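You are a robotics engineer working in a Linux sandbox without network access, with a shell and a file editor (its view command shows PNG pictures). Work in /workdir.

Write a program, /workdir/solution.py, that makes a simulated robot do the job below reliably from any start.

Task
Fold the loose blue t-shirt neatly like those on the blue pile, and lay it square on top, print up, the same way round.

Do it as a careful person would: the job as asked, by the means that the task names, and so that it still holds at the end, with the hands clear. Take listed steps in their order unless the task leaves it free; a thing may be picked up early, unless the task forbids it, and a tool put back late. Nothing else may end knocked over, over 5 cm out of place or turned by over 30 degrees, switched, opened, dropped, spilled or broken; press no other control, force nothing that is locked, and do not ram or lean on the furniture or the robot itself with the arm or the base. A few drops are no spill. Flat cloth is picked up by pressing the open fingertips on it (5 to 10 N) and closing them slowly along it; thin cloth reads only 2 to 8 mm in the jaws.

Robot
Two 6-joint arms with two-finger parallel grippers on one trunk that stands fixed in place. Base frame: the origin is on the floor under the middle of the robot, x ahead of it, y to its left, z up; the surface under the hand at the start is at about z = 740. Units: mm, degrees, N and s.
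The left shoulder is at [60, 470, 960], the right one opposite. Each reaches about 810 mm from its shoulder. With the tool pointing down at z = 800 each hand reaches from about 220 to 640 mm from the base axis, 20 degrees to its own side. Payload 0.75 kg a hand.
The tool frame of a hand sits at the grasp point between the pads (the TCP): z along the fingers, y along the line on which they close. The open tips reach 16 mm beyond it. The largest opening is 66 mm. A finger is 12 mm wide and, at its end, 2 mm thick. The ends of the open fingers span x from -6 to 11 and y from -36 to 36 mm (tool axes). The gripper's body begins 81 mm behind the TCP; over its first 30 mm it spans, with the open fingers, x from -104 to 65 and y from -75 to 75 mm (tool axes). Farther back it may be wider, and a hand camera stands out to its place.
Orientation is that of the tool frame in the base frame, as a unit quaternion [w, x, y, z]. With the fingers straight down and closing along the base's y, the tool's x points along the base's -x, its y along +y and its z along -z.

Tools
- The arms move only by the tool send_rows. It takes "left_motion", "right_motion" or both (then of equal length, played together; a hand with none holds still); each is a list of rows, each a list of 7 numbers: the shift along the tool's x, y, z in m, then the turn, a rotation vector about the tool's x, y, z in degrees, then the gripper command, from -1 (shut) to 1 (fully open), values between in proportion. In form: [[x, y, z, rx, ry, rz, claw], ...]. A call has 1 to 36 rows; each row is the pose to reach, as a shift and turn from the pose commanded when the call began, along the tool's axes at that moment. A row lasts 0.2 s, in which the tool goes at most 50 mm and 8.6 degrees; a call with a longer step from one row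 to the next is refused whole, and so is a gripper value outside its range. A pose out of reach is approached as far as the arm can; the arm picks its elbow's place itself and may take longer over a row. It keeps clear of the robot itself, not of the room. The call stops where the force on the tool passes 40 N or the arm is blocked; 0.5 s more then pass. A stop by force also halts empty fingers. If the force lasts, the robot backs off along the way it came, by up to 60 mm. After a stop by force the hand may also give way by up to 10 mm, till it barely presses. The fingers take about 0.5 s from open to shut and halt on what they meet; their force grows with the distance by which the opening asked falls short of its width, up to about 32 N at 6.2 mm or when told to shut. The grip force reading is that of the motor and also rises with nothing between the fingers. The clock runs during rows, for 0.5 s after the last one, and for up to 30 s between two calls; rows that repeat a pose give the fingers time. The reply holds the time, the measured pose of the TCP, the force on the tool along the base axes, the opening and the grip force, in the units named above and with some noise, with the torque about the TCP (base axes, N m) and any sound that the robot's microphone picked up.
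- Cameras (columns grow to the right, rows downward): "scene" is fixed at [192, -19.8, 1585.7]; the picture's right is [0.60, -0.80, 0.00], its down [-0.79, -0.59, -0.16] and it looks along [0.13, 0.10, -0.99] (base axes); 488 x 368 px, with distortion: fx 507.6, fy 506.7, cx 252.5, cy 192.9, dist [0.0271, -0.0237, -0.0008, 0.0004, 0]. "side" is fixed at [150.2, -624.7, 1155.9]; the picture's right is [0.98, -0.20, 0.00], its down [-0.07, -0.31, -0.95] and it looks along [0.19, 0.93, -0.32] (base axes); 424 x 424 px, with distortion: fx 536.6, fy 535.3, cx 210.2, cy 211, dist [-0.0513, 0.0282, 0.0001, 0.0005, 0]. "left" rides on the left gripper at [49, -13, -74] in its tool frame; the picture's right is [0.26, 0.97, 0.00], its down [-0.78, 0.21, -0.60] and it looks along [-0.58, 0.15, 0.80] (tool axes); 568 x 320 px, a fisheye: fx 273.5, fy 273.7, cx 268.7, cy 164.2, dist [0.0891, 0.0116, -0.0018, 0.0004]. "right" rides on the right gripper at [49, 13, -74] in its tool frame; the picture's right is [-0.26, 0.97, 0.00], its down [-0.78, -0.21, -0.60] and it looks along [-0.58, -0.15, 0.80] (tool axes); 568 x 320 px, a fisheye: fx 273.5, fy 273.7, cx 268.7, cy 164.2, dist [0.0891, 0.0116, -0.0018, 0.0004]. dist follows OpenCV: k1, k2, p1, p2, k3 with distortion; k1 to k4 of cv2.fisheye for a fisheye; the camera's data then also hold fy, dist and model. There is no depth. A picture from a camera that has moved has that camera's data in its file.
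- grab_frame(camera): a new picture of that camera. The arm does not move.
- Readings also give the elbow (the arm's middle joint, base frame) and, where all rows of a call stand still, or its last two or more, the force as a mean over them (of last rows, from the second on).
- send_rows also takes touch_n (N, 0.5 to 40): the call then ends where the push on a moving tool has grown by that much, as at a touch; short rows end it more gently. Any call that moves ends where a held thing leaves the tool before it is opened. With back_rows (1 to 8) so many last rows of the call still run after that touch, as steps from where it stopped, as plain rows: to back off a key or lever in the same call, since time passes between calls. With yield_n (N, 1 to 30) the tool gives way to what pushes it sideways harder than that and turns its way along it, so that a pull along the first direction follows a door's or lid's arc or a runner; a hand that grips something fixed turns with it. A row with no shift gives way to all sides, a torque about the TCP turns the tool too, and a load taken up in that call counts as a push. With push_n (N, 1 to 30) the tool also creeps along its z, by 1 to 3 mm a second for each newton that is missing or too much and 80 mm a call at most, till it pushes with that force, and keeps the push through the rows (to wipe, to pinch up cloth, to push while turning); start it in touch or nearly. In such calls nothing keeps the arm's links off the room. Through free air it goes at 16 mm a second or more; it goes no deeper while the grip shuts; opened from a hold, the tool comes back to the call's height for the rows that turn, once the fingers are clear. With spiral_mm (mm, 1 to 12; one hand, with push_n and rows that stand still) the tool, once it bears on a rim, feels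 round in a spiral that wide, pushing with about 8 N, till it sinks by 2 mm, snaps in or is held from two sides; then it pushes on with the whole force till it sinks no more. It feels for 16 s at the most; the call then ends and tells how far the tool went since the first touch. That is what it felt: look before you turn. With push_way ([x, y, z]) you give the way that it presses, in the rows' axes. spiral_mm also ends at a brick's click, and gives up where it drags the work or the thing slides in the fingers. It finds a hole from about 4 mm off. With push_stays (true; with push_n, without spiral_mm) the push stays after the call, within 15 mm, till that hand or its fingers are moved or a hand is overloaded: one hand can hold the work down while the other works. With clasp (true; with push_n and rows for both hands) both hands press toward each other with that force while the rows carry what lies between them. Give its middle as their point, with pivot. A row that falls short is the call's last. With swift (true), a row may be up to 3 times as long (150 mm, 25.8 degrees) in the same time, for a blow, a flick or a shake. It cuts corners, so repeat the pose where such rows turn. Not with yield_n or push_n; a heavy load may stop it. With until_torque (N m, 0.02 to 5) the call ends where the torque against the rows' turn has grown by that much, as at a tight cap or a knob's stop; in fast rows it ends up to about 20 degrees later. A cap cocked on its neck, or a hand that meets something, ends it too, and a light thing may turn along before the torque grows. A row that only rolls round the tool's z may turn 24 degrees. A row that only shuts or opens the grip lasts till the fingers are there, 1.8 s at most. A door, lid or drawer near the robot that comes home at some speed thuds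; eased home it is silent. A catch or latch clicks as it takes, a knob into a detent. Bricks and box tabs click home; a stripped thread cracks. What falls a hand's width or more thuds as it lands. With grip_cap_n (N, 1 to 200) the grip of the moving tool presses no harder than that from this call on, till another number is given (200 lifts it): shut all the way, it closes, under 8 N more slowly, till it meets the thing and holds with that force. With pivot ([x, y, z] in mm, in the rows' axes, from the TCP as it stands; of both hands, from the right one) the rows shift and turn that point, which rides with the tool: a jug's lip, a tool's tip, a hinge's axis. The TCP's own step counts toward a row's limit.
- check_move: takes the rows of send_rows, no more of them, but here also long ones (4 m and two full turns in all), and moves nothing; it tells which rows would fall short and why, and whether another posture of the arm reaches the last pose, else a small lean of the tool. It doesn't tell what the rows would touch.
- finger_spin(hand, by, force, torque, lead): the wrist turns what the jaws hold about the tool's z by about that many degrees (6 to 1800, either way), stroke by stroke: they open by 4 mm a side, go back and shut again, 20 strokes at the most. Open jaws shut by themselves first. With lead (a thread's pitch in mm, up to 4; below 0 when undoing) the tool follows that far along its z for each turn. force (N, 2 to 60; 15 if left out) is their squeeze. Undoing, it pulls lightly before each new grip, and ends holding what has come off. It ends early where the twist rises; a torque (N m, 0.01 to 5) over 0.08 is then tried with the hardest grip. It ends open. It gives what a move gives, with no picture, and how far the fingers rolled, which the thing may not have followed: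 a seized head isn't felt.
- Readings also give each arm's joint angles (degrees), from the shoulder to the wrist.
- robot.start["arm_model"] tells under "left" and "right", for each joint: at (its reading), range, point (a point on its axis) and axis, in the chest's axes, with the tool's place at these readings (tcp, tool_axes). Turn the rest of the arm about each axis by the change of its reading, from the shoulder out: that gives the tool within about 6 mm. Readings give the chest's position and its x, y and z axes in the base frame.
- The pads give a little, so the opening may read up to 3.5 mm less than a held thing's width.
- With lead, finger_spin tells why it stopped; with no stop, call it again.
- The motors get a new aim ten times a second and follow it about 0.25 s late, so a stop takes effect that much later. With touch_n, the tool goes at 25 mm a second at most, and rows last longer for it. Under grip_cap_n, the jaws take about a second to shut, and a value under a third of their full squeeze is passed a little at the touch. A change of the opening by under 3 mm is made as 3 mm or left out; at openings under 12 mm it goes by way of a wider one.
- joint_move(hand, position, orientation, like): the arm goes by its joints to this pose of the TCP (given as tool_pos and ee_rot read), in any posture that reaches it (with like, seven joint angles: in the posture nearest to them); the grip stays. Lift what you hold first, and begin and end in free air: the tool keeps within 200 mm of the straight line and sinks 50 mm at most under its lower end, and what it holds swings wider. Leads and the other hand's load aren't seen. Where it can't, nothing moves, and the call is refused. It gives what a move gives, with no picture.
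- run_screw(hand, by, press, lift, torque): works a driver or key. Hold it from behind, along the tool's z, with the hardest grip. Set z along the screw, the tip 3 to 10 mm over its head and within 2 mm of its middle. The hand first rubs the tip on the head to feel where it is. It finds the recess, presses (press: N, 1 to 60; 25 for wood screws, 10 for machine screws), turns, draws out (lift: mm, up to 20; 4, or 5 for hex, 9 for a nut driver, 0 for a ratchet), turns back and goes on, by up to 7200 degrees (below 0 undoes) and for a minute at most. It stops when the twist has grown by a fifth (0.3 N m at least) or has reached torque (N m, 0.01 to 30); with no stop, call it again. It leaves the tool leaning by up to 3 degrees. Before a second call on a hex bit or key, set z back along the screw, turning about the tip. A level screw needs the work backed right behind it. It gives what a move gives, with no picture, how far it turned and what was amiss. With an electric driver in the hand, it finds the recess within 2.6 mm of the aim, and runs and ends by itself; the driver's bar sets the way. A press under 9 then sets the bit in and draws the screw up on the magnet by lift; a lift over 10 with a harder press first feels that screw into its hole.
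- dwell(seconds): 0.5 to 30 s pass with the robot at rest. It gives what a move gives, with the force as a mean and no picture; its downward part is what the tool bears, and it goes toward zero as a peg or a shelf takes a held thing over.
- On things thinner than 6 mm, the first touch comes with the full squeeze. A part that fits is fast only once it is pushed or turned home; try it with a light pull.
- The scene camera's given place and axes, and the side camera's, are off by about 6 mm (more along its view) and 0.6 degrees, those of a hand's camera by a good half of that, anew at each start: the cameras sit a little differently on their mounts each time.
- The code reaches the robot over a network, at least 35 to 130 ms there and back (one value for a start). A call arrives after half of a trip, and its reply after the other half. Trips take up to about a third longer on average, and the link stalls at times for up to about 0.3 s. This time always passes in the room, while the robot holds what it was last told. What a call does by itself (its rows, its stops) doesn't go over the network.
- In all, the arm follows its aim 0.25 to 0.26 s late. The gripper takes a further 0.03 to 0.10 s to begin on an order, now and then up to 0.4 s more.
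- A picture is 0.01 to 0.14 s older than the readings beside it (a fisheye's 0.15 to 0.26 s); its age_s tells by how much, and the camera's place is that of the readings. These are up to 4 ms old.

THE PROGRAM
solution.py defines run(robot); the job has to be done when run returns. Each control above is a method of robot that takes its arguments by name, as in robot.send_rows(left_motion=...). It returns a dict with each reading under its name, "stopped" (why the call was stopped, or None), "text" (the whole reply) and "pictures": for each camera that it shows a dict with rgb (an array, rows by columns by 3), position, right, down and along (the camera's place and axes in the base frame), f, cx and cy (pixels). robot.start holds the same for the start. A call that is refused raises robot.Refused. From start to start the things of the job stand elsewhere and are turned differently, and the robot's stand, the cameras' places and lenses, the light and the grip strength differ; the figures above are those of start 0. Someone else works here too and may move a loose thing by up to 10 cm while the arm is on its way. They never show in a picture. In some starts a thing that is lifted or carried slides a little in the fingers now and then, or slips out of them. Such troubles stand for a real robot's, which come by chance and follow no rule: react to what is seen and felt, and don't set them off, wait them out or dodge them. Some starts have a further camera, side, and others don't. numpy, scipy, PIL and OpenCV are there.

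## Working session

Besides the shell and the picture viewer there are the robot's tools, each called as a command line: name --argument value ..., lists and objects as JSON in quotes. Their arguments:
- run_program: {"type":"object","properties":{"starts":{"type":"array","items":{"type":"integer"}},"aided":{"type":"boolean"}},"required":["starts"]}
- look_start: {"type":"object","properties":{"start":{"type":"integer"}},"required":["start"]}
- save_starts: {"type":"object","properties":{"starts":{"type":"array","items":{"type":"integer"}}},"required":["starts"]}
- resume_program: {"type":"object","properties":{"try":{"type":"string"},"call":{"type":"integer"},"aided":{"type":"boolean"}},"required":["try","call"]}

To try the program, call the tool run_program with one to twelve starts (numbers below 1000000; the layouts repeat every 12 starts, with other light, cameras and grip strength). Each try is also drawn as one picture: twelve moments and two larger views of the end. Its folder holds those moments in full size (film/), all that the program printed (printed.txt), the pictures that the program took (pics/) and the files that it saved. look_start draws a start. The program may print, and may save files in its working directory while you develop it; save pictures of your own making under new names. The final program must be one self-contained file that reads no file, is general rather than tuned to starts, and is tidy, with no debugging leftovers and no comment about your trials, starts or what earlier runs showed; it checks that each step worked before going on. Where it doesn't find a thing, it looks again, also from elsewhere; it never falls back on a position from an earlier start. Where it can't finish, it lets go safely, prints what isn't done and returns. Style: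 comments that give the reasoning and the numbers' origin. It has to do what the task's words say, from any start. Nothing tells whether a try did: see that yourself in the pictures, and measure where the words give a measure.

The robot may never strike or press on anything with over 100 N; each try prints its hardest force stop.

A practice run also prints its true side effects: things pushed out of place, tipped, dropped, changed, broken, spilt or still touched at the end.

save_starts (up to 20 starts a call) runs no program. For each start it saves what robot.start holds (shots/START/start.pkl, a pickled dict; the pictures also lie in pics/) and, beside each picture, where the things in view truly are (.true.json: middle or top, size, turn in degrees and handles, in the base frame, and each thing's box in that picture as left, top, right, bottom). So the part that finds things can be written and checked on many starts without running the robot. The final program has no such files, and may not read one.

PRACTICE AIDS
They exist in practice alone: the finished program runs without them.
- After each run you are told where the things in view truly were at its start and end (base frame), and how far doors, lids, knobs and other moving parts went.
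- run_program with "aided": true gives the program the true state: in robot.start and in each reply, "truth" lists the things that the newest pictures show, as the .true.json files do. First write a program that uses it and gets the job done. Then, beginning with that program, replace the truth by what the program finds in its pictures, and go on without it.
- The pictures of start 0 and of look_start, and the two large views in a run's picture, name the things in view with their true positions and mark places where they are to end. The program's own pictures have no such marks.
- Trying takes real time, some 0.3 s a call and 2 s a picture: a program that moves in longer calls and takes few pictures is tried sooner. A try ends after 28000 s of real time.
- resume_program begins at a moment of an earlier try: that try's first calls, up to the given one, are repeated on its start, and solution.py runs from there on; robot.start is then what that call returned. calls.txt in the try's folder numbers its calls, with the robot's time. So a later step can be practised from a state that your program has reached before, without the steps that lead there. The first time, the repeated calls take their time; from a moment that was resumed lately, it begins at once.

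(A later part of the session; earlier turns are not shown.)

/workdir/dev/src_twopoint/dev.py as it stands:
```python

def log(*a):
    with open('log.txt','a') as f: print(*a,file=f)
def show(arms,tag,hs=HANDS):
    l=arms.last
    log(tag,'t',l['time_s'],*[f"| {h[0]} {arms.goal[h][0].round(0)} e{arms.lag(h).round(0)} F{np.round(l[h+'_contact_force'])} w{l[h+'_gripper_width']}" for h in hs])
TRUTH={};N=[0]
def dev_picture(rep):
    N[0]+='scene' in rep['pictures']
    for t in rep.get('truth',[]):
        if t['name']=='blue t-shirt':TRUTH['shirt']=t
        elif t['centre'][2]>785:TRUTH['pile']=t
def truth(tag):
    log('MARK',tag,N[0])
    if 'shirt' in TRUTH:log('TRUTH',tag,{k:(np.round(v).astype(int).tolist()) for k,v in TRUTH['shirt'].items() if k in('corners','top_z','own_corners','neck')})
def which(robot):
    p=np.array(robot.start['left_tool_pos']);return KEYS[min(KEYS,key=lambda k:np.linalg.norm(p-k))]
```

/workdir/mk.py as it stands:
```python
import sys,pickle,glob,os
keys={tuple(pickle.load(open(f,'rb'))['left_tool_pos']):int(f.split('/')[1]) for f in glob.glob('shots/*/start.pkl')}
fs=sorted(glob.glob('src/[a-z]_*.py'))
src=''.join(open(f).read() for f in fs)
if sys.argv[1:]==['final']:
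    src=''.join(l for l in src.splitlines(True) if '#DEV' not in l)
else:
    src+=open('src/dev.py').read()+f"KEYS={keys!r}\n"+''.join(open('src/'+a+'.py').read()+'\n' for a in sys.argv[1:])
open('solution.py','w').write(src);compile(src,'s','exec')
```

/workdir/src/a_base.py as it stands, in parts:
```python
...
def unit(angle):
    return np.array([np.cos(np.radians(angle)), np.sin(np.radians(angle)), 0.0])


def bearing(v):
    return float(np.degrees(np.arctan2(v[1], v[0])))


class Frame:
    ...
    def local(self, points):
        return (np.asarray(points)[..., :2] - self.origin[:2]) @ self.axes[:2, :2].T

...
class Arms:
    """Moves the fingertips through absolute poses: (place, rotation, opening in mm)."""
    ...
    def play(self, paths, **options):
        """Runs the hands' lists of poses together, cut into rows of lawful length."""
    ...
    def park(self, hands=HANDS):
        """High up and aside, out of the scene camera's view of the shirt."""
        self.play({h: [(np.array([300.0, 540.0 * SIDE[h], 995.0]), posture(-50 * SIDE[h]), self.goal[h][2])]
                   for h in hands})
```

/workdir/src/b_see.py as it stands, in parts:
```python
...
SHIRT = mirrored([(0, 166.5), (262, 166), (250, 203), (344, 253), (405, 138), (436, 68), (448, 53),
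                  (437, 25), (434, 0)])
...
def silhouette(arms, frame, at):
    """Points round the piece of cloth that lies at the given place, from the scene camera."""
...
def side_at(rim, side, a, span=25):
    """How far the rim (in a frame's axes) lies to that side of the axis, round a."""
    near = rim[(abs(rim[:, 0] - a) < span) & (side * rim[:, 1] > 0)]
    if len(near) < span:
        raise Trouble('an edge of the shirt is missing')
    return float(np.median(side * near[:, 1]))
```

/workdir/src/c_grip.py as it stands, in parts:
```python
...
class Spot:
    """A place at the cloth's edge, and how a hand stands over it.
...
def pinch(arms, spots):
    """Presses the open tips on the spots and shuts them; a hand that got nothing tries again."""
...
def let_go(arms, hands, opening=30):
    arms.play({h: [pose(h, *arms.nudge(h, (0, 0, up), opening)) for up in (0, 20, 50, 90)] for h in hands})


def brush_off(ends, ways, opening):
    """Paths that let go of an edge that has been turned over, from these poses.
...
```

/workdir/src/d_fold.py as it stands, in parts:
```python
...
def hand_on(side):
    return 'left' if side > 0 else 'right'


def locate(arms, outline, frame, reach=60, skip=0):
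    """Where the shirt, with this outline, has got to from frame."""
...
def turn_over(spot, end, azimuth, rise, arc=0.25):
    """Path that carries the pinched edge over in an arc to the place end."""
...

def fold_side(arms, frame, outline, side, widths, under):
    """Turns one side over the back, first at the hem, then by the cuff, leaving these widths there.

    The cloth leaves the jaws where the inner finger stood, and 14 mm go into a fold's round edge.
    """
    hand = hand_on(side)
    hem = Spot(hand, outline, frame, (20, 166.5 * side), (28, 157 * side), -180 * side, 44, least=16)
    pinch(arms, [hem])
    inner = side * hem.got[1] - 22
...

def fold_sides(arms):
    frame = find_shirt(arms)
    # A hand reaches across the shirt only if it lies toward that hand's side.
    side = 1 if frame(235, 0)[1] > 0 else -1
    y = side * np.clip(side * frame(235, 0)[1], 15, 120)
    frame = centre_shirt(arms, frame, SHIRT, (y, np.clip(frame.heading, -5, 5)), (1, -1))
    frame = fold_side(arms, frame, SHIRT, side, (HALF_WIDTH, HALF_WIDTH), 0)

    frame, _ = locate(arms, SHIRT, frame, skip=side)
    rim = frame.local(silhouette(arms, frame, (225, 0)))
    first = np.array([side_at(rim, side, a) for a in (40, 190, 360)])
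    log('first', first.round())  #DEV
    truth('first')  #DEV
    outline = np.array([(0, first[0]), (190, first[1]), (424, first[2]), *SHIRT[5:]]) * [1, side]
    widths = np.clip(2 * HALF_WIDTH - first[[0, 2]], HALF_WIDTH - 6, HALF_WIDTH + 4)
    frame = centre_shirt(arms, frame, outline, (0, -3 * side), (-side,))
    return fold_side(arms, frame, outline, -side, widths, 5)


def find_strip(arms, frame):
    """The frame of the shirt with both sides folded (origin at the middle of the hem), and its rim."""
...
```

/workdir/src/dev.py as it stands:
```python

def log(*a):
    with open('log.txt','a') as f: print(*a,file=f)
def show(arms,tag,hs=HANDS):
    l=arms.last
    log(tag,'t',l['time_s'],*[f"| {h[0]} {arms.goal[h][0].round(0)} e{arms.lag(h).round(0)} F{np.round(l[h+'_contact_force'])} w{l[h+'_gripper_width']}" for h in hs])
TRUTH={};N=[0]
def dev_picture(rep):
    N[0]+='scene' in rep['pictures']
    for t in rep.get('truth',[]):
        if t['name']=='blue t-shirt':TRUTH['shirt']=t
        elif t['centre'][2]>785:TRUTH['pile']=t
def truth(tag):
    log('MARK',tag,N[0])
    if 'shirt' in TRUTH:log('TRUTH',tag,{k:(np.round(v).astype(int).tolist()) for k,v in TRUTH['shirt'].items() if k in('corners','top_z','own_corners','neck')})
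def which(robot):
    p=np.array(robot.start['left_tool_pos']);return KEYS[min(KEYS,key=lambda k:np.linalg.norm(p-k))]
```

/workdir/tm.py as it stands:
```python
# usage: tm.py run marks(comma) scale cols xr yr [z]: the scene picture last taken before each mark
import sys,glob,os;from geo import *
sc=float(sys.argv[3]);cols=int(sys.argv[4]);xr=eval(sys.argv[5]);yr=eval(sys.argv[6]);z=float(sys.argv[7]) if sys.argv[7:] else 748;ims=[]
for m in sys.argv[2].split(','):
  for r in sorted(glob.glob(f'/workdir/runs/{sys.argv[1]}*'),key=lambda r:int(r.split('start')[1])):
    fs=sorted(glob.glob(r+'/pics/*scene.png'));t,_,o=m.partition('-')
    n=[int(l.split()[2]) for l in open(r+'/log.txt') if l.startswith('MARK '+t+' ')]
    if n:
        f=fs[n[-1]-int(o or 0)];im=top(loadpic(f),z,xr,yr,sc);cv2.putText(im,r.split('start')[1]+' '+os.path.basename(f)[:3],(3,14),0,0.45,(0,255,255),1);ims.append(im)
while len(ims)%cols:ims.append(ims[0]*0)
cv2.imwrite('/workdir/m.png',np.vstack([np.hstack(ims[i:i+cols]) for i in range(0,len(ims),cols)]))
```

View /workdir/m.png

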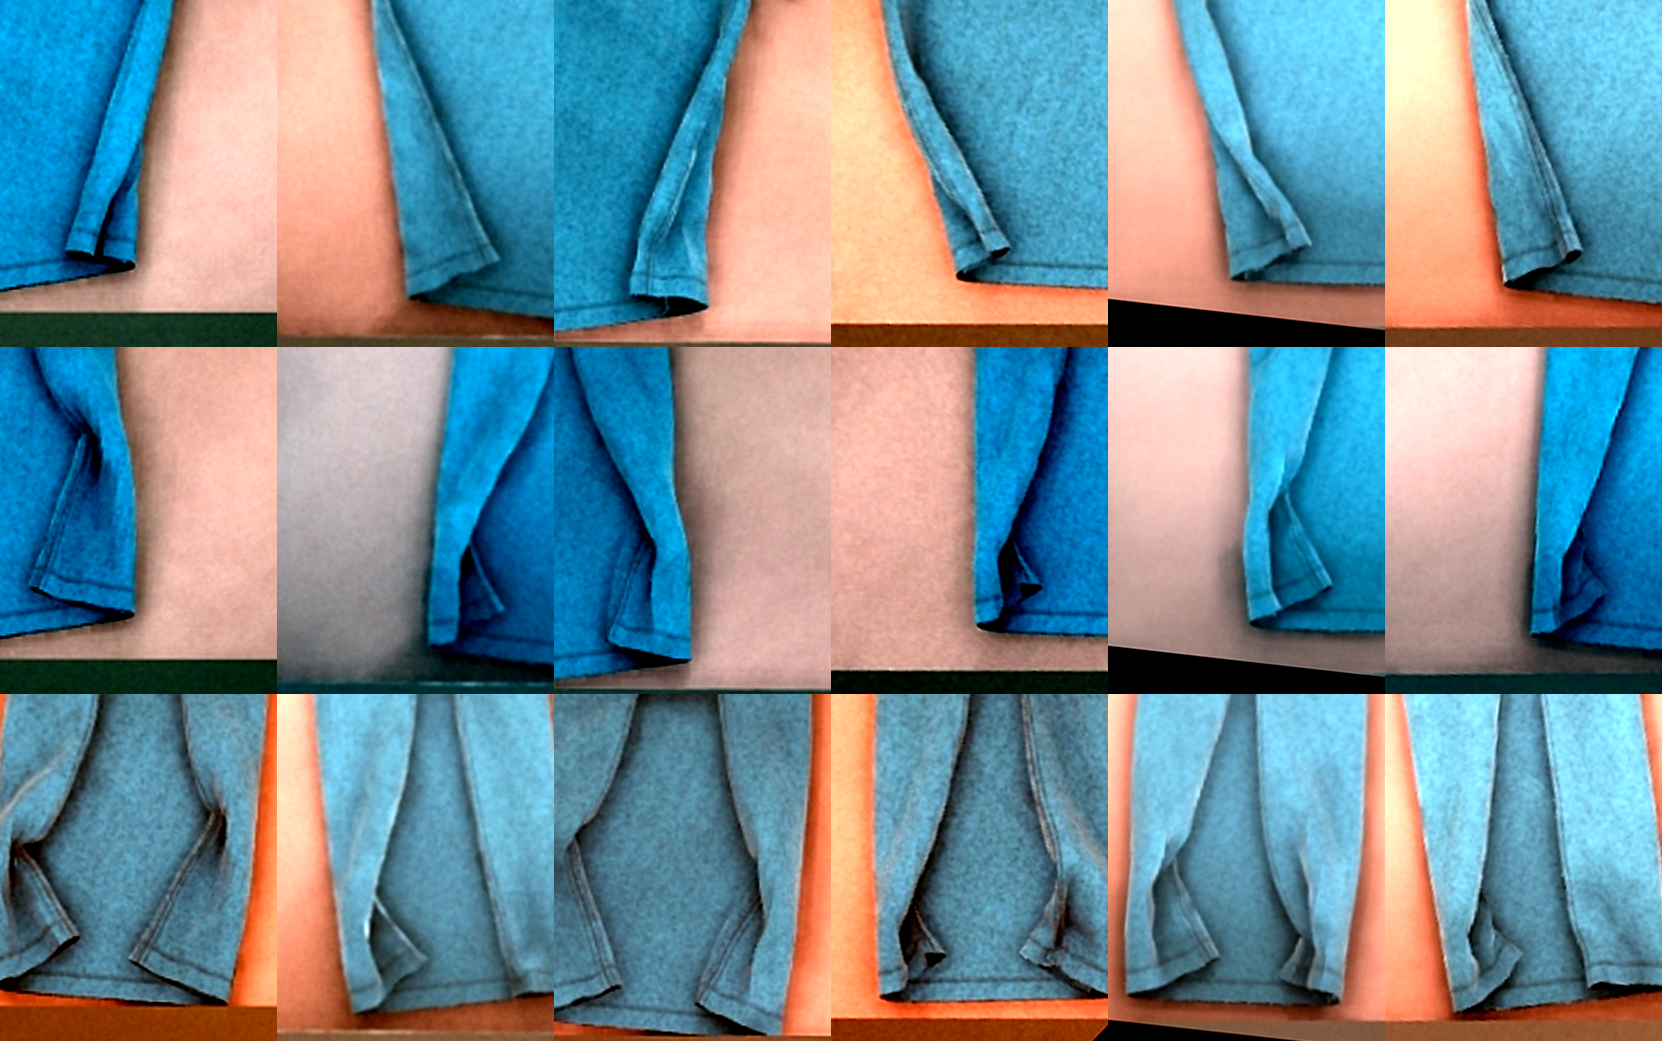

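```bash
cd /workdir && cp src/d_fold.py dev/d_hemfirst.py && python - <<'EOF'
d=open('src/d_fold.py').read()
i=d.index("def fold_side(");j=d.index("def fold_sides")
d=d[:i]+'''def fold_sleeve(arms, frame, side, width, under):
    """Turns one side over the back by its cuff, leaving this width at the shoulder."""
    hand, edge, inward = hand_on(side), np.array([315, 237.5 * side]), unit(-62 * side)[:2]
    # Across the cuff: one finger 11 mm off the cloth, the other 33 mm on it.
    cuff = Spot(hand, SHIRT, frame, edge, edge + 11 * inward, 28 * side)
    pinch(arms, [cuff])
    a, inner = (cuff.got + 22 * inward) * [1, side]
    end = cuff.frame(a + VAR['ca'], side * (2 * width + 14 - inner + VAR['cl']))
    path = turn_over(cuff, end, frame.heading - 28 * side, VAR['gap'] + under, VAR['arc'])
    arms.play({hand: path})
    show(arms, 'end', [hand])  #DEV
    arms.play(brush_off({hand: path[-1]}, {hand: 42 * unit(frame.heading - side * VAR['bd'])}, 36))
    arms.park([hand])


def fold_hem(arms, frame, rim, side, width):
    """Turns over the corner of the hem that the sleeve has left lying out."""
    hand, low = hand_on(side), rim[rim[:, 0] < 130]
    corner = low[np.argmax(side * low[:, 1] - 0.5 * low[:, 0])]
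    round_it = rim[abs(np.linalg.norm(rim - corner, axis=1) - 55) < 3]
    along = bearing(round_it[np.argmax(round_it[:, 0])] - corner)
    edge = corner + 28 * unit(along)[:2]
    log('corner', corner.round(), round(along))  #DEV
    hem = Spot(hand, rim, frame, edge, edge - 9 * unit(along + 90 * side)[:2], along - 180 * side, 44, least=16)
    pinch(arms, [hem])
    end = hem.frame(28 + VAR['ha'], side * (2 * width + 14 - 135 + VAR['hl']))
    path = turn_over(hem, end, frame.heading + (VAR['hy'] - 180) * side, 14)
    arms.play({hand: path})
    show(arms, 'end', [hand])  #DEV
    if VAR['hb']: arms.play(brush_off({hand: path[-1]}, {hand: 28 * unit(frame.heading - side * 90)}, 30))
    else: let_go(arms, [hand], 24)
    arms.park([hand])


def fold_side(arms, frame, outline, side, widths, under):
    fold_sleeve(arms, frame, side, widths[1], under)
    frame, _ = locate(arms, outline, frame, skip=side)
    rim = frame.local(silhouette(arms, frame, (225, 0)))
    truth('hem%d' % bool(under))  #DEV
    out = (side * rim[rim[:, 0] < 100, 1]).max()
    log('out', round(out), [round(side_at(rim, side, a)) for a in (40, 190, 360)])  #DEV
    if out > 108:
        fold_hem(arms, frame, rim, side, widths[0])
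    return frame


'''+d[j:]
open('src/d_fold.py','w').write(d)
EOF
cat > src/x3.py <<'EOF'
VAR={}
def run(robot):
    arms=Arms(robot);k=which(robot);VAR.update(x0=212,ha=-4,hl=0,hy=5,cl=8,gap=12,bd=88,arc=(0.25,0.1)[k%2],ca=(-12,6)[k//2%2],hb=k//4%2);log(VAR)
    try:
        arms.park();F,rim=find_strip(arms,fold_sides(arms))
    except Trouble as e:
        log('TROUBLE',e);print(e)
EOF
python mk.py x3
```

```text
(no output)
```

run_program --starts '[4,5,6,7,8,9,10,11]' --aided true

```text
start 4: the program ran to its end; ended at 100 s after 71 calls; force stops 0; side effects: none; picture: runs/026_start4/film.png
truly, at the start (base frame, mm): blue t-shirt middle [451.0, 41.0, 742.0], its own corners (two of the hem, then the upper outer ends) [[212.0, -115.0, 742.0], [228.0, 218.0, 742.0], [578.0, 287.0, 743.0], [554.0, -217.0, 743.0]], the middle of its top edge [654.0, 31.0, 742.0], 100% lying open; folded blue t-shirt middle [339.0, 468.0, 792.0], turned -106.0 degrees; folded blue t-shirt middle [347.0, 460.0, 771.0], turned -105.0 degrees; folded blue t-shirt middle [342.0, 469.0, 750.0], turned -108.0 degrees
truly, at the end (base frame, mm): blue t-shirt middle [435.0, -19.0, 747.0], its own corners (two of the hem, then the upper outer ends) [[224.0, -32.0, 746.0], [216.0, 35.0, 753.0], [525.0, -84.0, 749.0], [548.0, 14.0, 752.0]], the middle of its top edge [638.0, -26.0, 742.0], 54% lying open; folded blue t-shirt middle [339.0, 468.0, 792.0], turned -106.0 degrees; folded blue t-shirt middle [347.0, 460.0, 771.0], turned -105.0 degrees; folded blue t-shirt middle [342.0, 469.0, 750.0], turned -108.0 degrees

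start 5: the program ran to its end; ended at 102 s after 71 calls; force stops 0; side effects: none; picture: runs/026_start5/film.png
truly, at the start (base frame, mm): blue t-shirt middle [446.0, -66.0, 742.0], its own corners (two of the hem, then the upper outer ends) [[228.0, -250.0, 742.0], [202.0, 82.0, 742.0], [541.0, 194.0, 743.0], [580.0, -308.0, 743.0]], the middle of its top edge [648.0, -50.0, 742.0], 100% lying open; folded blue t-shirt middle [395.0, 393.0, 792.0], turned -90.0 degrees
truly, at the end (base frame, mm): blue t-shirt middle [424.0, 10.0, 747.0], its own corners (two of the hem, then the upper outer ends) [[209.0, -25.0, 751.0], [206.0, 36.0, 757.0], [528.0, -30.0, 758.0], [524.0, 48.0, 749.0]], the middle of its top edge [624.0, 20.0, 742.0], 55% lying open; folded blue t-shirt middle [395.0, 393.0, 792.0], turned -90.0 degrees; folded blue t-shirt middle [407.0, 392.0, 771.0], turned -89.0 degrees; folded blue t-shirt middle [399.0, 396.0, 750.0], turned -92.0 degrees

start 6: the program ran to its end; ended at 119 s after 74 calls; force stops 0; side effects: none; picture: runs/026_start6/film.png
truly, at the start (base frame, mm): blue t-shirt middle [444.0, -66.0, 742.0], its own corners (two of the hem, then the upper outer ends) [[216.0, -238.0, 742.0], [209.0, 95.0, 742.0], [553.0, 189.0, 743.0], [565.0, -316.0, 743.0]], the middle of its top edge [647.0, -61.0, 742.0], 100% lying open; folded blue t-shirt middle [398.0, 495.0, 792.0], turned -70.0 degrees; folded blue t-shirt middle [409.0, 496.0, 771.0], turned -69.0 degrees; folded blue t-shirt middle [402.0, 501.0, 750.0], turned -72.0 degrees
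truly, at the end (base frame, mm): blue t-shirt middle [407.0, -7.0, 747.0], its own corners (two of the hem, then the upper outer ends) [[197.0, -151.0, 758.0], [202.0, -2.0, 746.0], [522.0, -52.0, 760.0], [482.0, 54.0, 748.0]], the middle of its top edge [607.0, 2.0, 742.0], 55% lying open; folded blue t-shirt middle [398.0, 495.0, 792.0], turned -70.0 degrees; folded blue t-shirt middle [409.0, 496.0, 771.0], turned -69.0 degrees; folded blue t-shirt middle [402.0, 501.0, 750.0], turned -72.0 degrees

start 7: the program ran to its end; ended at 52 s after 37 calls; force stops 0; side effects: none; picture: runs/026_start7/film.png
truly, at the start (base frame, mm): blue t-shirt middle [430.0, 40.0, 742.0], its own corners (two of the hem, then the upper outer ends) [[189.0, -111.0, 742.0], [210.0, 221.0, 742.0], [561.0, 285.0, 743.0], [528.0, -219.0, 743.0]], the middle of its top edge [633.0, 28.0, 742.0], 100% lying open; folded blue t-shirt middle [377.0, 409.0, 792.0], turned -80.0 degrees; folded blue t-shirt middle [389.0, 415.0, 771.0], turned -79.0 degrees; folded blue t-shirt middle [382.0, 419.0, 750.0], turned -82.0 degrees
truly, at the end (base frame, mm): blue t-shirt middle [431.0, 15.0, 747.0], its own corners (two of the hem, then the upper outer ends) [[209.0, -64.0, 747.0], [210.0, 95.0, 747.0], [540.0, -14.0, 758.0], [526.0, 12.0, 781.0]], the middle of its top edge [627.0, -3.0, 742.0], 54% lying open; folded blue t-shirt middle [377.0, 409.0, 792.0], turned -80.0 degrees; folded blue t-shirt middle [389.0, 415.0, 771.0], turned -79.0 degrees; folded blue t-shirt middle [382.0, 419.0, 750.0], turned -82.0 degrees

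start 8: the program ran to its end; ended at 95 s after 69 calls; force stops 0; side effects: none; picture: runs/026_start8/film.png
truly, at the start (base frame, mm): blue t-shirt middle [428.0, -39.0, 742.0], its own corners (two of the hem, then the upper outer ends) [[205.0, -217.0, 742.0], [188.0, 115.0, 742.0], [530.0, 219.0, 743.0], [556.0, -285.0, 743.0]], the middle of its top edge [631.0, -28.0, 742.0], 100% lying open; folded blue t-shirt middle [408.0, 385.0, 792.0], turned -69.0 degrees; folded blue t-shirt middle [419.0, 384.0, 771.0], turned -67.0 degrees; folded blue t-shirt middle [412.0, 388.0, 750.0], turned -70.0 degrees
truly, at the end (base frame, mm): blue t-shirt middle [408.0, -1.0, 748.0], its own corners (two of the hem, then the upper outer ends) [[181.0, -97.0, 751.0], [181.0, 36.0, 774.0], [505.0, -46.0, 773.0], [509.0, 45.0, 751.0]], the middle of its top edge [612.0, 13.0, 742.0], 54% lying open; folded blue t-shirt middle [408.0, 385.0, 792.0], turned -69.0 degrees; folded blue t-shirt middle [419.0, 384.0, 771.0], turned -67.0 degrees; folded blue t-shirt middle [412.0, 388.0, 750.0], turned -70.0 degrees

start 9: the program ran to its end; ended at 95 s after 71 calls; force stops 0; side effects: none; picture: runs/026_start9/film.png
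truly, at the start (base frame, mm): blue t-shirt middle [451.0, 53.0, 742.0], its own corners (two of the hem, then the upper outer ends) [[223.0, -119.0, 742.0], [216.0, 214.0, 742.0], [560.0, 308.0, 743.0], [572.0, -197.0, 742.0]], the middle of its top edge [654.0, 57.0, 742.0], 100% lying open; folded blue t-shirt middle [388.0, 442.0, 792.0], turned -79.0 degrees; folded blue t-shirt middle [400.0, 447.0, 771.0], turned -77.0 degrees; folded blue t-shirt middle [393.0, 452.0, 750.0], turned -80.0 degrees
truly, at the end (base frame, mm): blue t-shirt middle [426.0, -16.0, 748.0], its own corners (two of the hem, then the upper outer ends) [[200.0, -25.0, 768.0], [209.0, 38.0, 755.0], [513.0, -66.0, 754.0], [528.0, 11.0, 758.0]], the middle of its top edge [626.0, -35.0, 742.0], 53% lying open; folded blue t-shirt middle [388.0, 442.0, 792.0], turned -79.0 degrees; folded blue t-shirt middle [400.0, 447.0, 771.0], turned -77.0 degrees; folded blue t-shirt middle [393.0, 452.0, 750.0], turned -80.0 degrees

start 10: the program ran to its end; ended at 79 s after 55 calls; force stops 0; side effects: none; picture: runs/026_start10/film.png
truly, at the start (base frame, mm): blue t-shirt middle [460.0, 68.0, 742.0], its own corners (two of the hem, then the upper outer ends) [[231.0, -102.0, 742.0], [226.0, 231.0, 742.0], [569.0, 321.0, 742.0], [579.0, -183.0, 743.0]], the middle of its top edge [663.0, 71.0, 742.0], 100% lying open; folded blue t-shirt middle [371.0, 412.0, 792.0], turned -70.0 degrees; folded blue t-shirt middle [382.0, 411.0, 771.0], turned -68.0 degrees; folded blue t-shirt middle [374.0, 416.0, 750.0], turned -71.0 degrees
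truly, at the end (base frame, mm): blue t-shirt middle [435.0, -21.0, 747.0], its own corners (two of the hem, then the upper outer ends) [[212.0, -7.0, 749.0], [222.0, 78.0, 748.0], [524.0, -100.0, 752.0], [555.0, 0.0, 757.0]], the middle of its top edge [631.0, -59.0, 742.0], 53% lying open; folded blue t-shirt middle [371.0, 412.0, 792.0], turned -70.0 degrees; folded blue t-shirt middle [382.0, 411.0, 771.0], turned -68.0 degrees; folded blue t-shirt middle [374.0, 416.0, 750.0], turned -71.0 degrees

start 11: the program ran to its end; ended at 52 s after 37 calls; force stops 0; side effects: none; picture: runs/026_start11/film.png
truly, at the start (base frame, mm): blue t-shirt middle [437.0, 20.0, 742.0], its own corners (two of the hem, then the upper outer ends) [[199.0, -137.0, 742.0], [213.0, 196.0, 742.0], [563.0, 267.0, 743.0], [541.0, -237.0, 743.0]], the middle of its top edge [640.0, 11.0, 742.0], 100% lying open; folded blue t-shirt middle [344.0, 496.0, 792.0], turned -64.0 degrees; folded blue t-shirt middle [354.0, 495.0, 771.0], turned -63.0 degrees; folded blue t-shirt middle [346.0, 497.0, 750.0], turned -66.0 degrees
truly, at the end (base frame, mm): blue t-shirt middle [434.0, -9.0, 747.0], its own corners (two of the hem, then the upper outer ends) [[202.0, -58.0, 747.0], [225.0, 92.0, 746.0], [540.0, -64.0, 755.0], [552.0, 29.0, 758.0]], the middle of its top edge [629.0, -35.0, 742.0], 55% lying open; folded blue t-shirt middle [344.0, 496.0, 792.0], turned -64.0 degrees; folded blue t-shirt middle [354.0, 495.0, 771.0], turned -63.0 degrees; folded blue t-shirt middle [346.0, 497.0, 750.0], turned -66.0 degrees
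```

```bash
cd /workdir; grep -H -E "TROUBLE|SHORT|MISS|^first|^strip|^out|^corner" runs/026*/log.txt | sed 's/runs.026_start//;s/.log.txt//;s/\(\.[0-9]\)[0-9]\{5,\}/\1/' | cut -c1-110; python tm.py 026 hem0,first,hem1,second 2.2 8 "(160,680)" "(-230,230)"
```

```text
10:out 100 [98, 93, 88]
10:first [98. 93. 88.]
10:out 114 [109, 97, 96]
10:corner [   7. -113.] 5
10:strip [212.  36.] -12.9 len 432.0 w [166, 181, 188, 186, 182]
11:out 92 [89, 92, 94]
11:first [89. 92. 94.]
11:out 107 [105, 98, 98]
11:strip [214.  21.] -6.4 len 443.0 w [191, 190, 189, 187, 192]
4:out 118 [115, 101, 88]
4:corner [  9. 118.] -5
4:first [88. 96. 87.]
4:out 145 [140, 108, 92]
4:corner [  16. -145.] 13
4:strip [213.   9.] -4.4 len 435.0 w [180, 194, 192, 186, 173]
5:out 130 [126, 115, 111]
5:corner [  -2. -129.] 4
5:first [ 70. 104. 111.]
5:out 138 [131, 96, 90]
5:corner [ 20. 137.] -13
5:strip [199.   2.] 0.9 len 446.0 w [166, 195, 204, 200, 197]
6:out 140 [100, 85, 94]
6:corner [  80. -140.] 27
6:first [94. 99. 97.]
6:MISS ['left']
6:out 156 [93, 111, 80]
6:corner [ 57. 156.] -18
6:strip [199. -43.] 7.1 len 444.0 w [196, 192, 193, 189, 181]
7:out 103 [101, 102, 103]
7:first [101. 102. 103.]
7:out 91 [90, 84, 78]
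7:strip [206.  22.] -1.8 len 430.0 w [190, 187, 184, 181, 181]
8:out 132 [127, 109, 93]
8:corner [   4. -132.] 9
8:first [114. 106.  98.]
8:out 148 [140, 106, 85]
8:corner [ 25. 148.] -13
8:strip [175. -25.] 6.0 len 449.0 w [181, 194, 196, 188, 176]
9:out 113 [109, 99, 92]
9:corner [  7. 113.] -8
9:first [97. 97. 93.]
9:out 141 [138, 111, 100]
9:corner [  13. -140.] 6
9:strip [209.  19.] -8.0 len 429.0 w [158, 181, 194, 194, 187]
```

View /workdir/m.png

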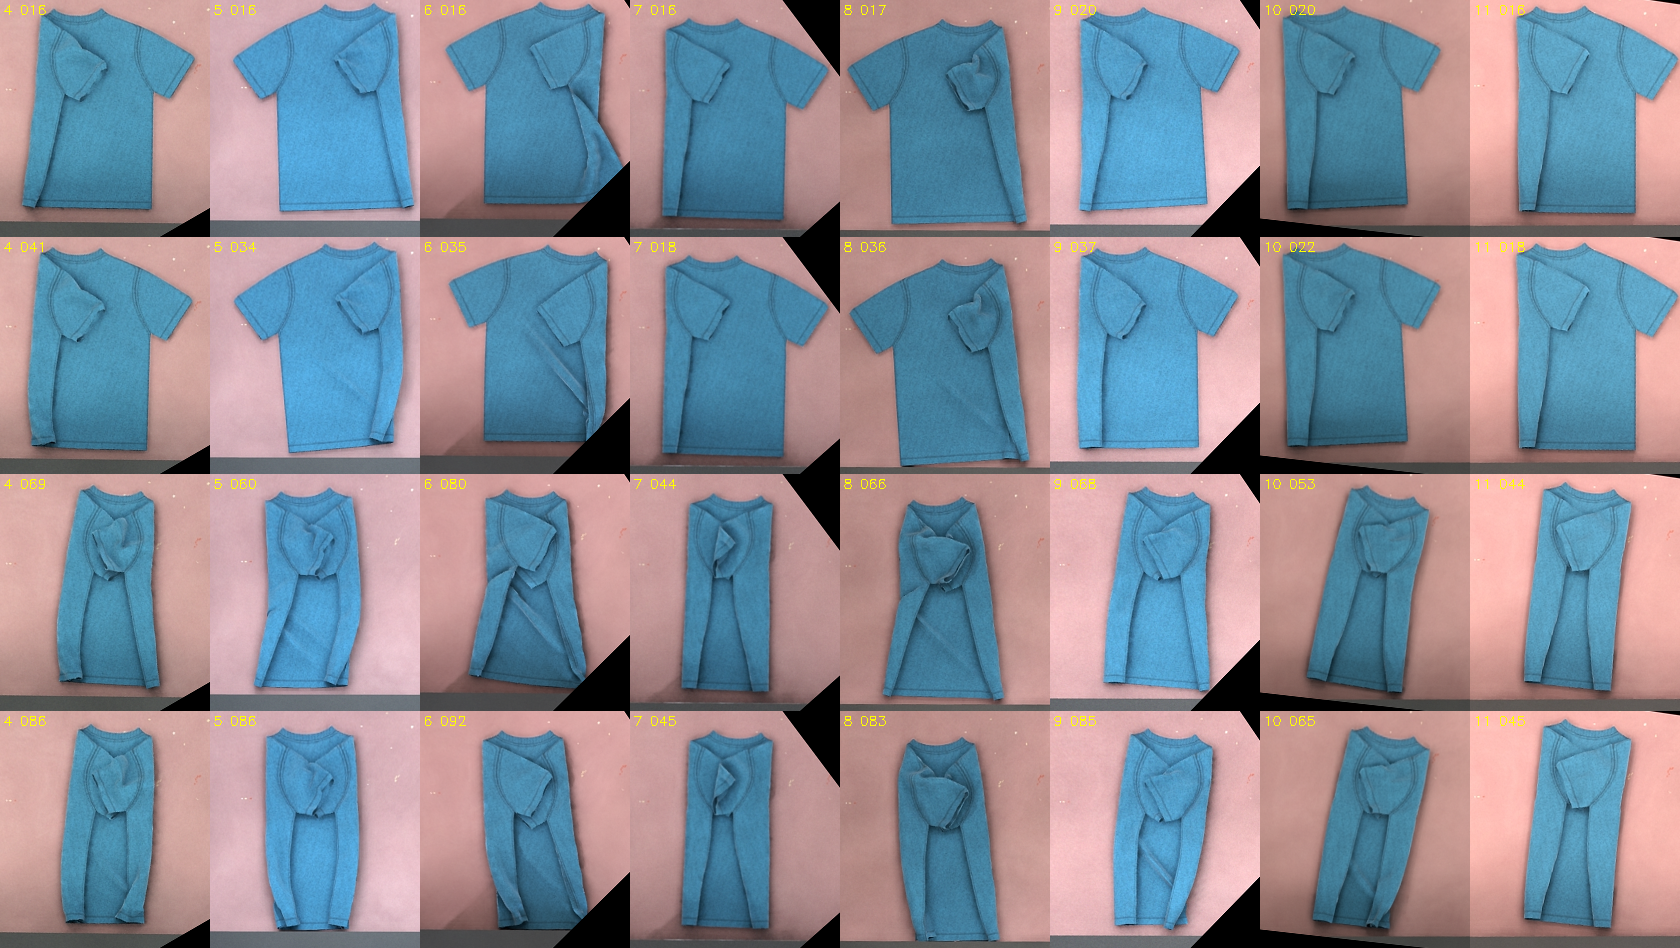

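```bash
cd /workdir; ls; cat mk.py; wc -l src/*.py; cat src/a_base.py
```

```text
an2.py
an3.py
an4.py
cv.py
dev
f1.py
geo.py
k1.py
m.png
m1.png
mk.py
mm.py
mont.py
ov.py
pics
runs
shots
solution.py
src
start0
t1.py
tm.py
tv.py
tv2.py
zv.py
import sys,pickle,glob,os
keys={tuple(pickle.load(open(f,'rb'))['left_tool_pos']):int(f.split('/')[1]) for f in glob.glob('shots/*/start.pkl')}
fs=sorted(glob.glob('src/[a-z]_*.py'))
src=''.join(open(f).read() for f in fs)
if sys.argv[1:]==['final']:
    src=''.join(l for l in src.splitlines(True) if '#DEV' not in l)
else:
    src+=open('src/dev.py').read()+f"KEYS={keys!r}\n"+''.join(open('src/'+a+'.py').read()+'\n' for a in sys.argv[1:])
open('solution.py','w').write(src);compile(src,'s','exec')
  196 src/a_base.py
  115 src/b_see.py
  126 src/c_grip.py
  189 src/d_fold.py
   17 src/dev.py
   24 src/p1.py
   34 src/x1.py
    8 src/x2.py
    7 src/x3.py
   35 src/x4.py
  751 total
import cv2
import numpy as np
from scipy import ndimage
from scipy.spatial.transform import Rotation as Rot

HANDS = ('left', 'right')
SIDE = {'left': 1, 'right': -1}
TABLE = 740.0
CLOTH = TABLE + 4       # top of the flat shirt: two layers of 2 mm


class Trouble(Exception):
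    """A step did not work; the text says which."""


class Lost(Trouble):
    """The cloth has left the fingers."""


# ---------------------------------------------------------------- geometry

def unit(angle):
    return np.array([np.cos(np.radians(angle)), np.sin(np.radians(angle)), 0.0])


def bearing(v):
    return float(np.degrees(np.arctan2(v[1], v[0])))


class Frame:
    """Axes on the table: a runs along the heading, l to the left of it."""

    def __init__(self, origin, heading):
        self.origin = np.array([origin[0], origin[1], 0.0])
        self.heading = float(heading)
        self.axes = np.array([unit(heading), unit(heading + 90), [0, 0, 1]])

    def __call__(self, a, l, z=0.0):
        return self.origin + np.stack(np.broadcast_arrays(a, l, z), -1) @ self.axes

    def local(self, points):
        return (np.asarray(points)[..., :2] - self.origin[:2]) @ self.axes[:2, :2].T

    def moved(self, a, l, turn=0.0):
        return Frame(self(a, l), self.heading + turn)

    def shifted(self, by):
        return Frame(self.origin[:2] + by[:2], self.heading)


# -------------------------------------------------------------------- arms

SHOULDER = {h: np.array([60.0, 470.0 * SIDE[h], 960.0]) for h in HANDS}
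TIP = np.array([2.0, 0.0, 16.0])    # middle of the fingertips, tool axes
# Corners of the gripper's body, camera and fingers, tool axes.
HULL = np.array([(x, y, -81) for x in (-37, 25) for y in (-73, 73)]
                + [(61, y, z) for y in (-25, 25) for z in (-62, -86)] + [(-104, y, -81) for y in (-20, 20)]
                + [(x, y, -55) for x in (-25, 25) for y in (-37, 37)]
                + [(0, y, 16) for y in (-20, 20)], float)


def posture(azimuth, tilt=0.0):
    """Fingers down, leaning by tilt toward azimuth and closing level across it."""
    return Rot.from_euler('ZY', [azimuth, 180 - tilt], degrees=True)


def tilt_of(rot):
    return np.degrees(np.arccos(np.clip(-rot.apply([0, 0, 1])[2], -1, 1)))


def in_reach(hand, tip, rot, spare=0.0):
    """The wrist lies 216 mm behind the tips, on two links of 303 mm.

    The shoulder joint ends with the upper arm 9 degrees above level; 4 more are kept.
    """
    wrist = tip - rot.apply([2, 0, 216]) - SHOULDER[hand]
    far = np.linalg.norm(wrist) + spare
    return far <= 594 and np.degrees(np.arccos(far / 606) + np.arcsin(wrist[2] / far)) >= 13


def reached(hand, tip, rot):
    """The pose nearest to this one that is in reach: it leans out first, then falls short.

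    At 48 degrees the hand's camera comes down to the level of the tips.
    """
    out = bearing(tip - SHOULDER[hand])
    while not in_reach(hand, tip, rot):
        if tilt_of(rot) < 48:
            rot = Rot.from_rotvec(unit(out - 90) * np.radians(0.5)) * rot
        else:
            tip = tip - unit(out)
    return tip, rot


def level_posture(hand, tip, azimuth, least=0, spare=6):
    """Posture in which both fingertips meet the table at tip, or None if there is none."""
    for tilt in range(least, 39, 2):
        if in_reach(hand, np.r_[tip[:2], TABLE - 10], posture(azimuth, tilt), spare):
            return posture(azimuth, tilt)
    return None


def plate_gap(tip, rot):
    """Room between the hand and the robot's base plate (x < 175, z < 830)."""
    points = tip + rot.apply(HULL - TIP)
    return np.maximum(points[:, 0] - 175, points[:, 2] - 830).min()


def pose(hand, tip, rot, opening=0):
    """The nearest pose that is in reach and keeps the 13 mm from the plate that the robot asks for."""
    for _ in range(3):
        while plate_gap(tip, rot) < 13:
            tip = tip + [1, 0, 0]
        tip, rot = reached(hand, tip, rot)
    return tip, rot, opening


def claw(opening):
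    return -1.0 if opening <= 0 else min(1.0, opening / 33 - 1)


class Arms:
    """Moves the fingertips through absolute poses: (place, rotation, opening in mm)."""

    def __init__(self, robot):
        self.robot = robot
        self.last = robot.start
        self.goal = {h: (self.tip(h), self.rot(h), 66 if self.width(h) > 64 else 0 if self.width(h) < 12 else self.width(h)) for h in HANDS}

    def rot(self, hand):
        w, x, y, z = self.last[hand + '_ee_rot']
        return Rot.from_quat([x, y, z, w])

    def tip(self, hand):
        return np.array(self.last[hand + '_tool_pos']) + self.rot(hand).apply(TIP)

    def lag(self, hand):
        """How far the soft arm rests from its command."""
        return self.tip(hand) - self.goal[hand][0]

    def width(self, hand):
        return self.last[hand + '_gripper_width']

    def press(self, hand):
        return self.last[hand + '_contact_force'][2]

    def picture(self, camera):
        reply = self.robot.grab_frame(camera=camera)
        dev_picture(reply)  #DEV
        return reply['pictures'][camera]

    def nudge(self, hand, by=(0, 0, 0), opening=None):
        tip, rot, old = self.goal[hand]
        return tip + by, rot, old if opening is None else opening

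    def play(self, paths, **options):
        """Runs the hands' lists of poses together, cut into rows of lawful length."""
        count = max(len(path) for path in paths.values())
        rows, at = {h: [] for h in paths}, {h: self.goal[h] for h in paths}
        for i in range(count):
            to = {h: path[min(i, len(path) - 1)] for h, path in paths.items()}
            turns = {h: (to[h][1] * at[h][1].inv()).as_rotvec() for h in paths}
            # The TCP lies 16 mm off the tips, so a row's 50 mm are cut to 46.
            parts = 1 + int(max(max(np.linalg.norm(to[h][0] - at[h][0]) / 46,
                                    np.degrees(np.linalg.norm(turns[h])) / 8.4) for h in paths))
            for h in paths:
                rows[h] += [(at[h][0] + (to[h][0] - at[h][0]) * u, Rot.from_rotvec(turns[h] * u) * at[h][1], to[h][2])
                            for u in np.arange(1, parts + 1) / parts]
            at = to
        for i in range(0, len(rows[next(iter(paths))]), 36):
            self.send({h: rows[h][i:i + 36] for h in paths}, options)

    def send(self, rows, options):
        motions = {}
        for h, poses in rows.items():
            tip0, rot0, _ = self.goal[h]
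            back, tcp0 = rot0.inv(), tip0 - rot0.apply(TIP)
            motions[h + '_motion'] = [[*(back.apply(tip - rot.apply(TIP) - tcp0) / 1000).tolist(),
                                       *(back * rot).as_rotvec(degrees=True).tolist(), claw(opening)]
                                      for tip, rot, opening in poses]
        self.last = self.robot.send_rows(**motions, **options)
        for h, poses in rows.items():
            self.goal[h] = poses[-1]
        if 'out of reach' in self.last['text']: log('SHORT', [l for l in self.last['text'].split('\n') if 'out of reach' in l], {h: (p[-1][0].round(), tilt_of(p[-1][1]).round(), self.lag(h).round()) for h, p in rows.items()})  #DEV
        for h in rows:
            # After a stop, or a pose out of reach, the next call starts from where the hand is.
            if self.last['stopped'] or ('out of reach' in self.last['text'] and np.linalg.norm(self.lag(h)) > 20):
                self.goal[h] = (self.tip(h), self.rot(h), self.goal[h][2])
        if self.last['stopped']:
            raise Trouble('a move was stopped: ' + self.last['stopped'])

    def park(self, hands=HANDS):
        """High up and aside, out of the scene camera's view of the shirt."""
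        self.play({h: [(np.array([300.0, 540.0 * SIDE[h], 995.0]), posture(-50 * SIDE[h]), self.goal[h][2])]
                   for h in hands})
```

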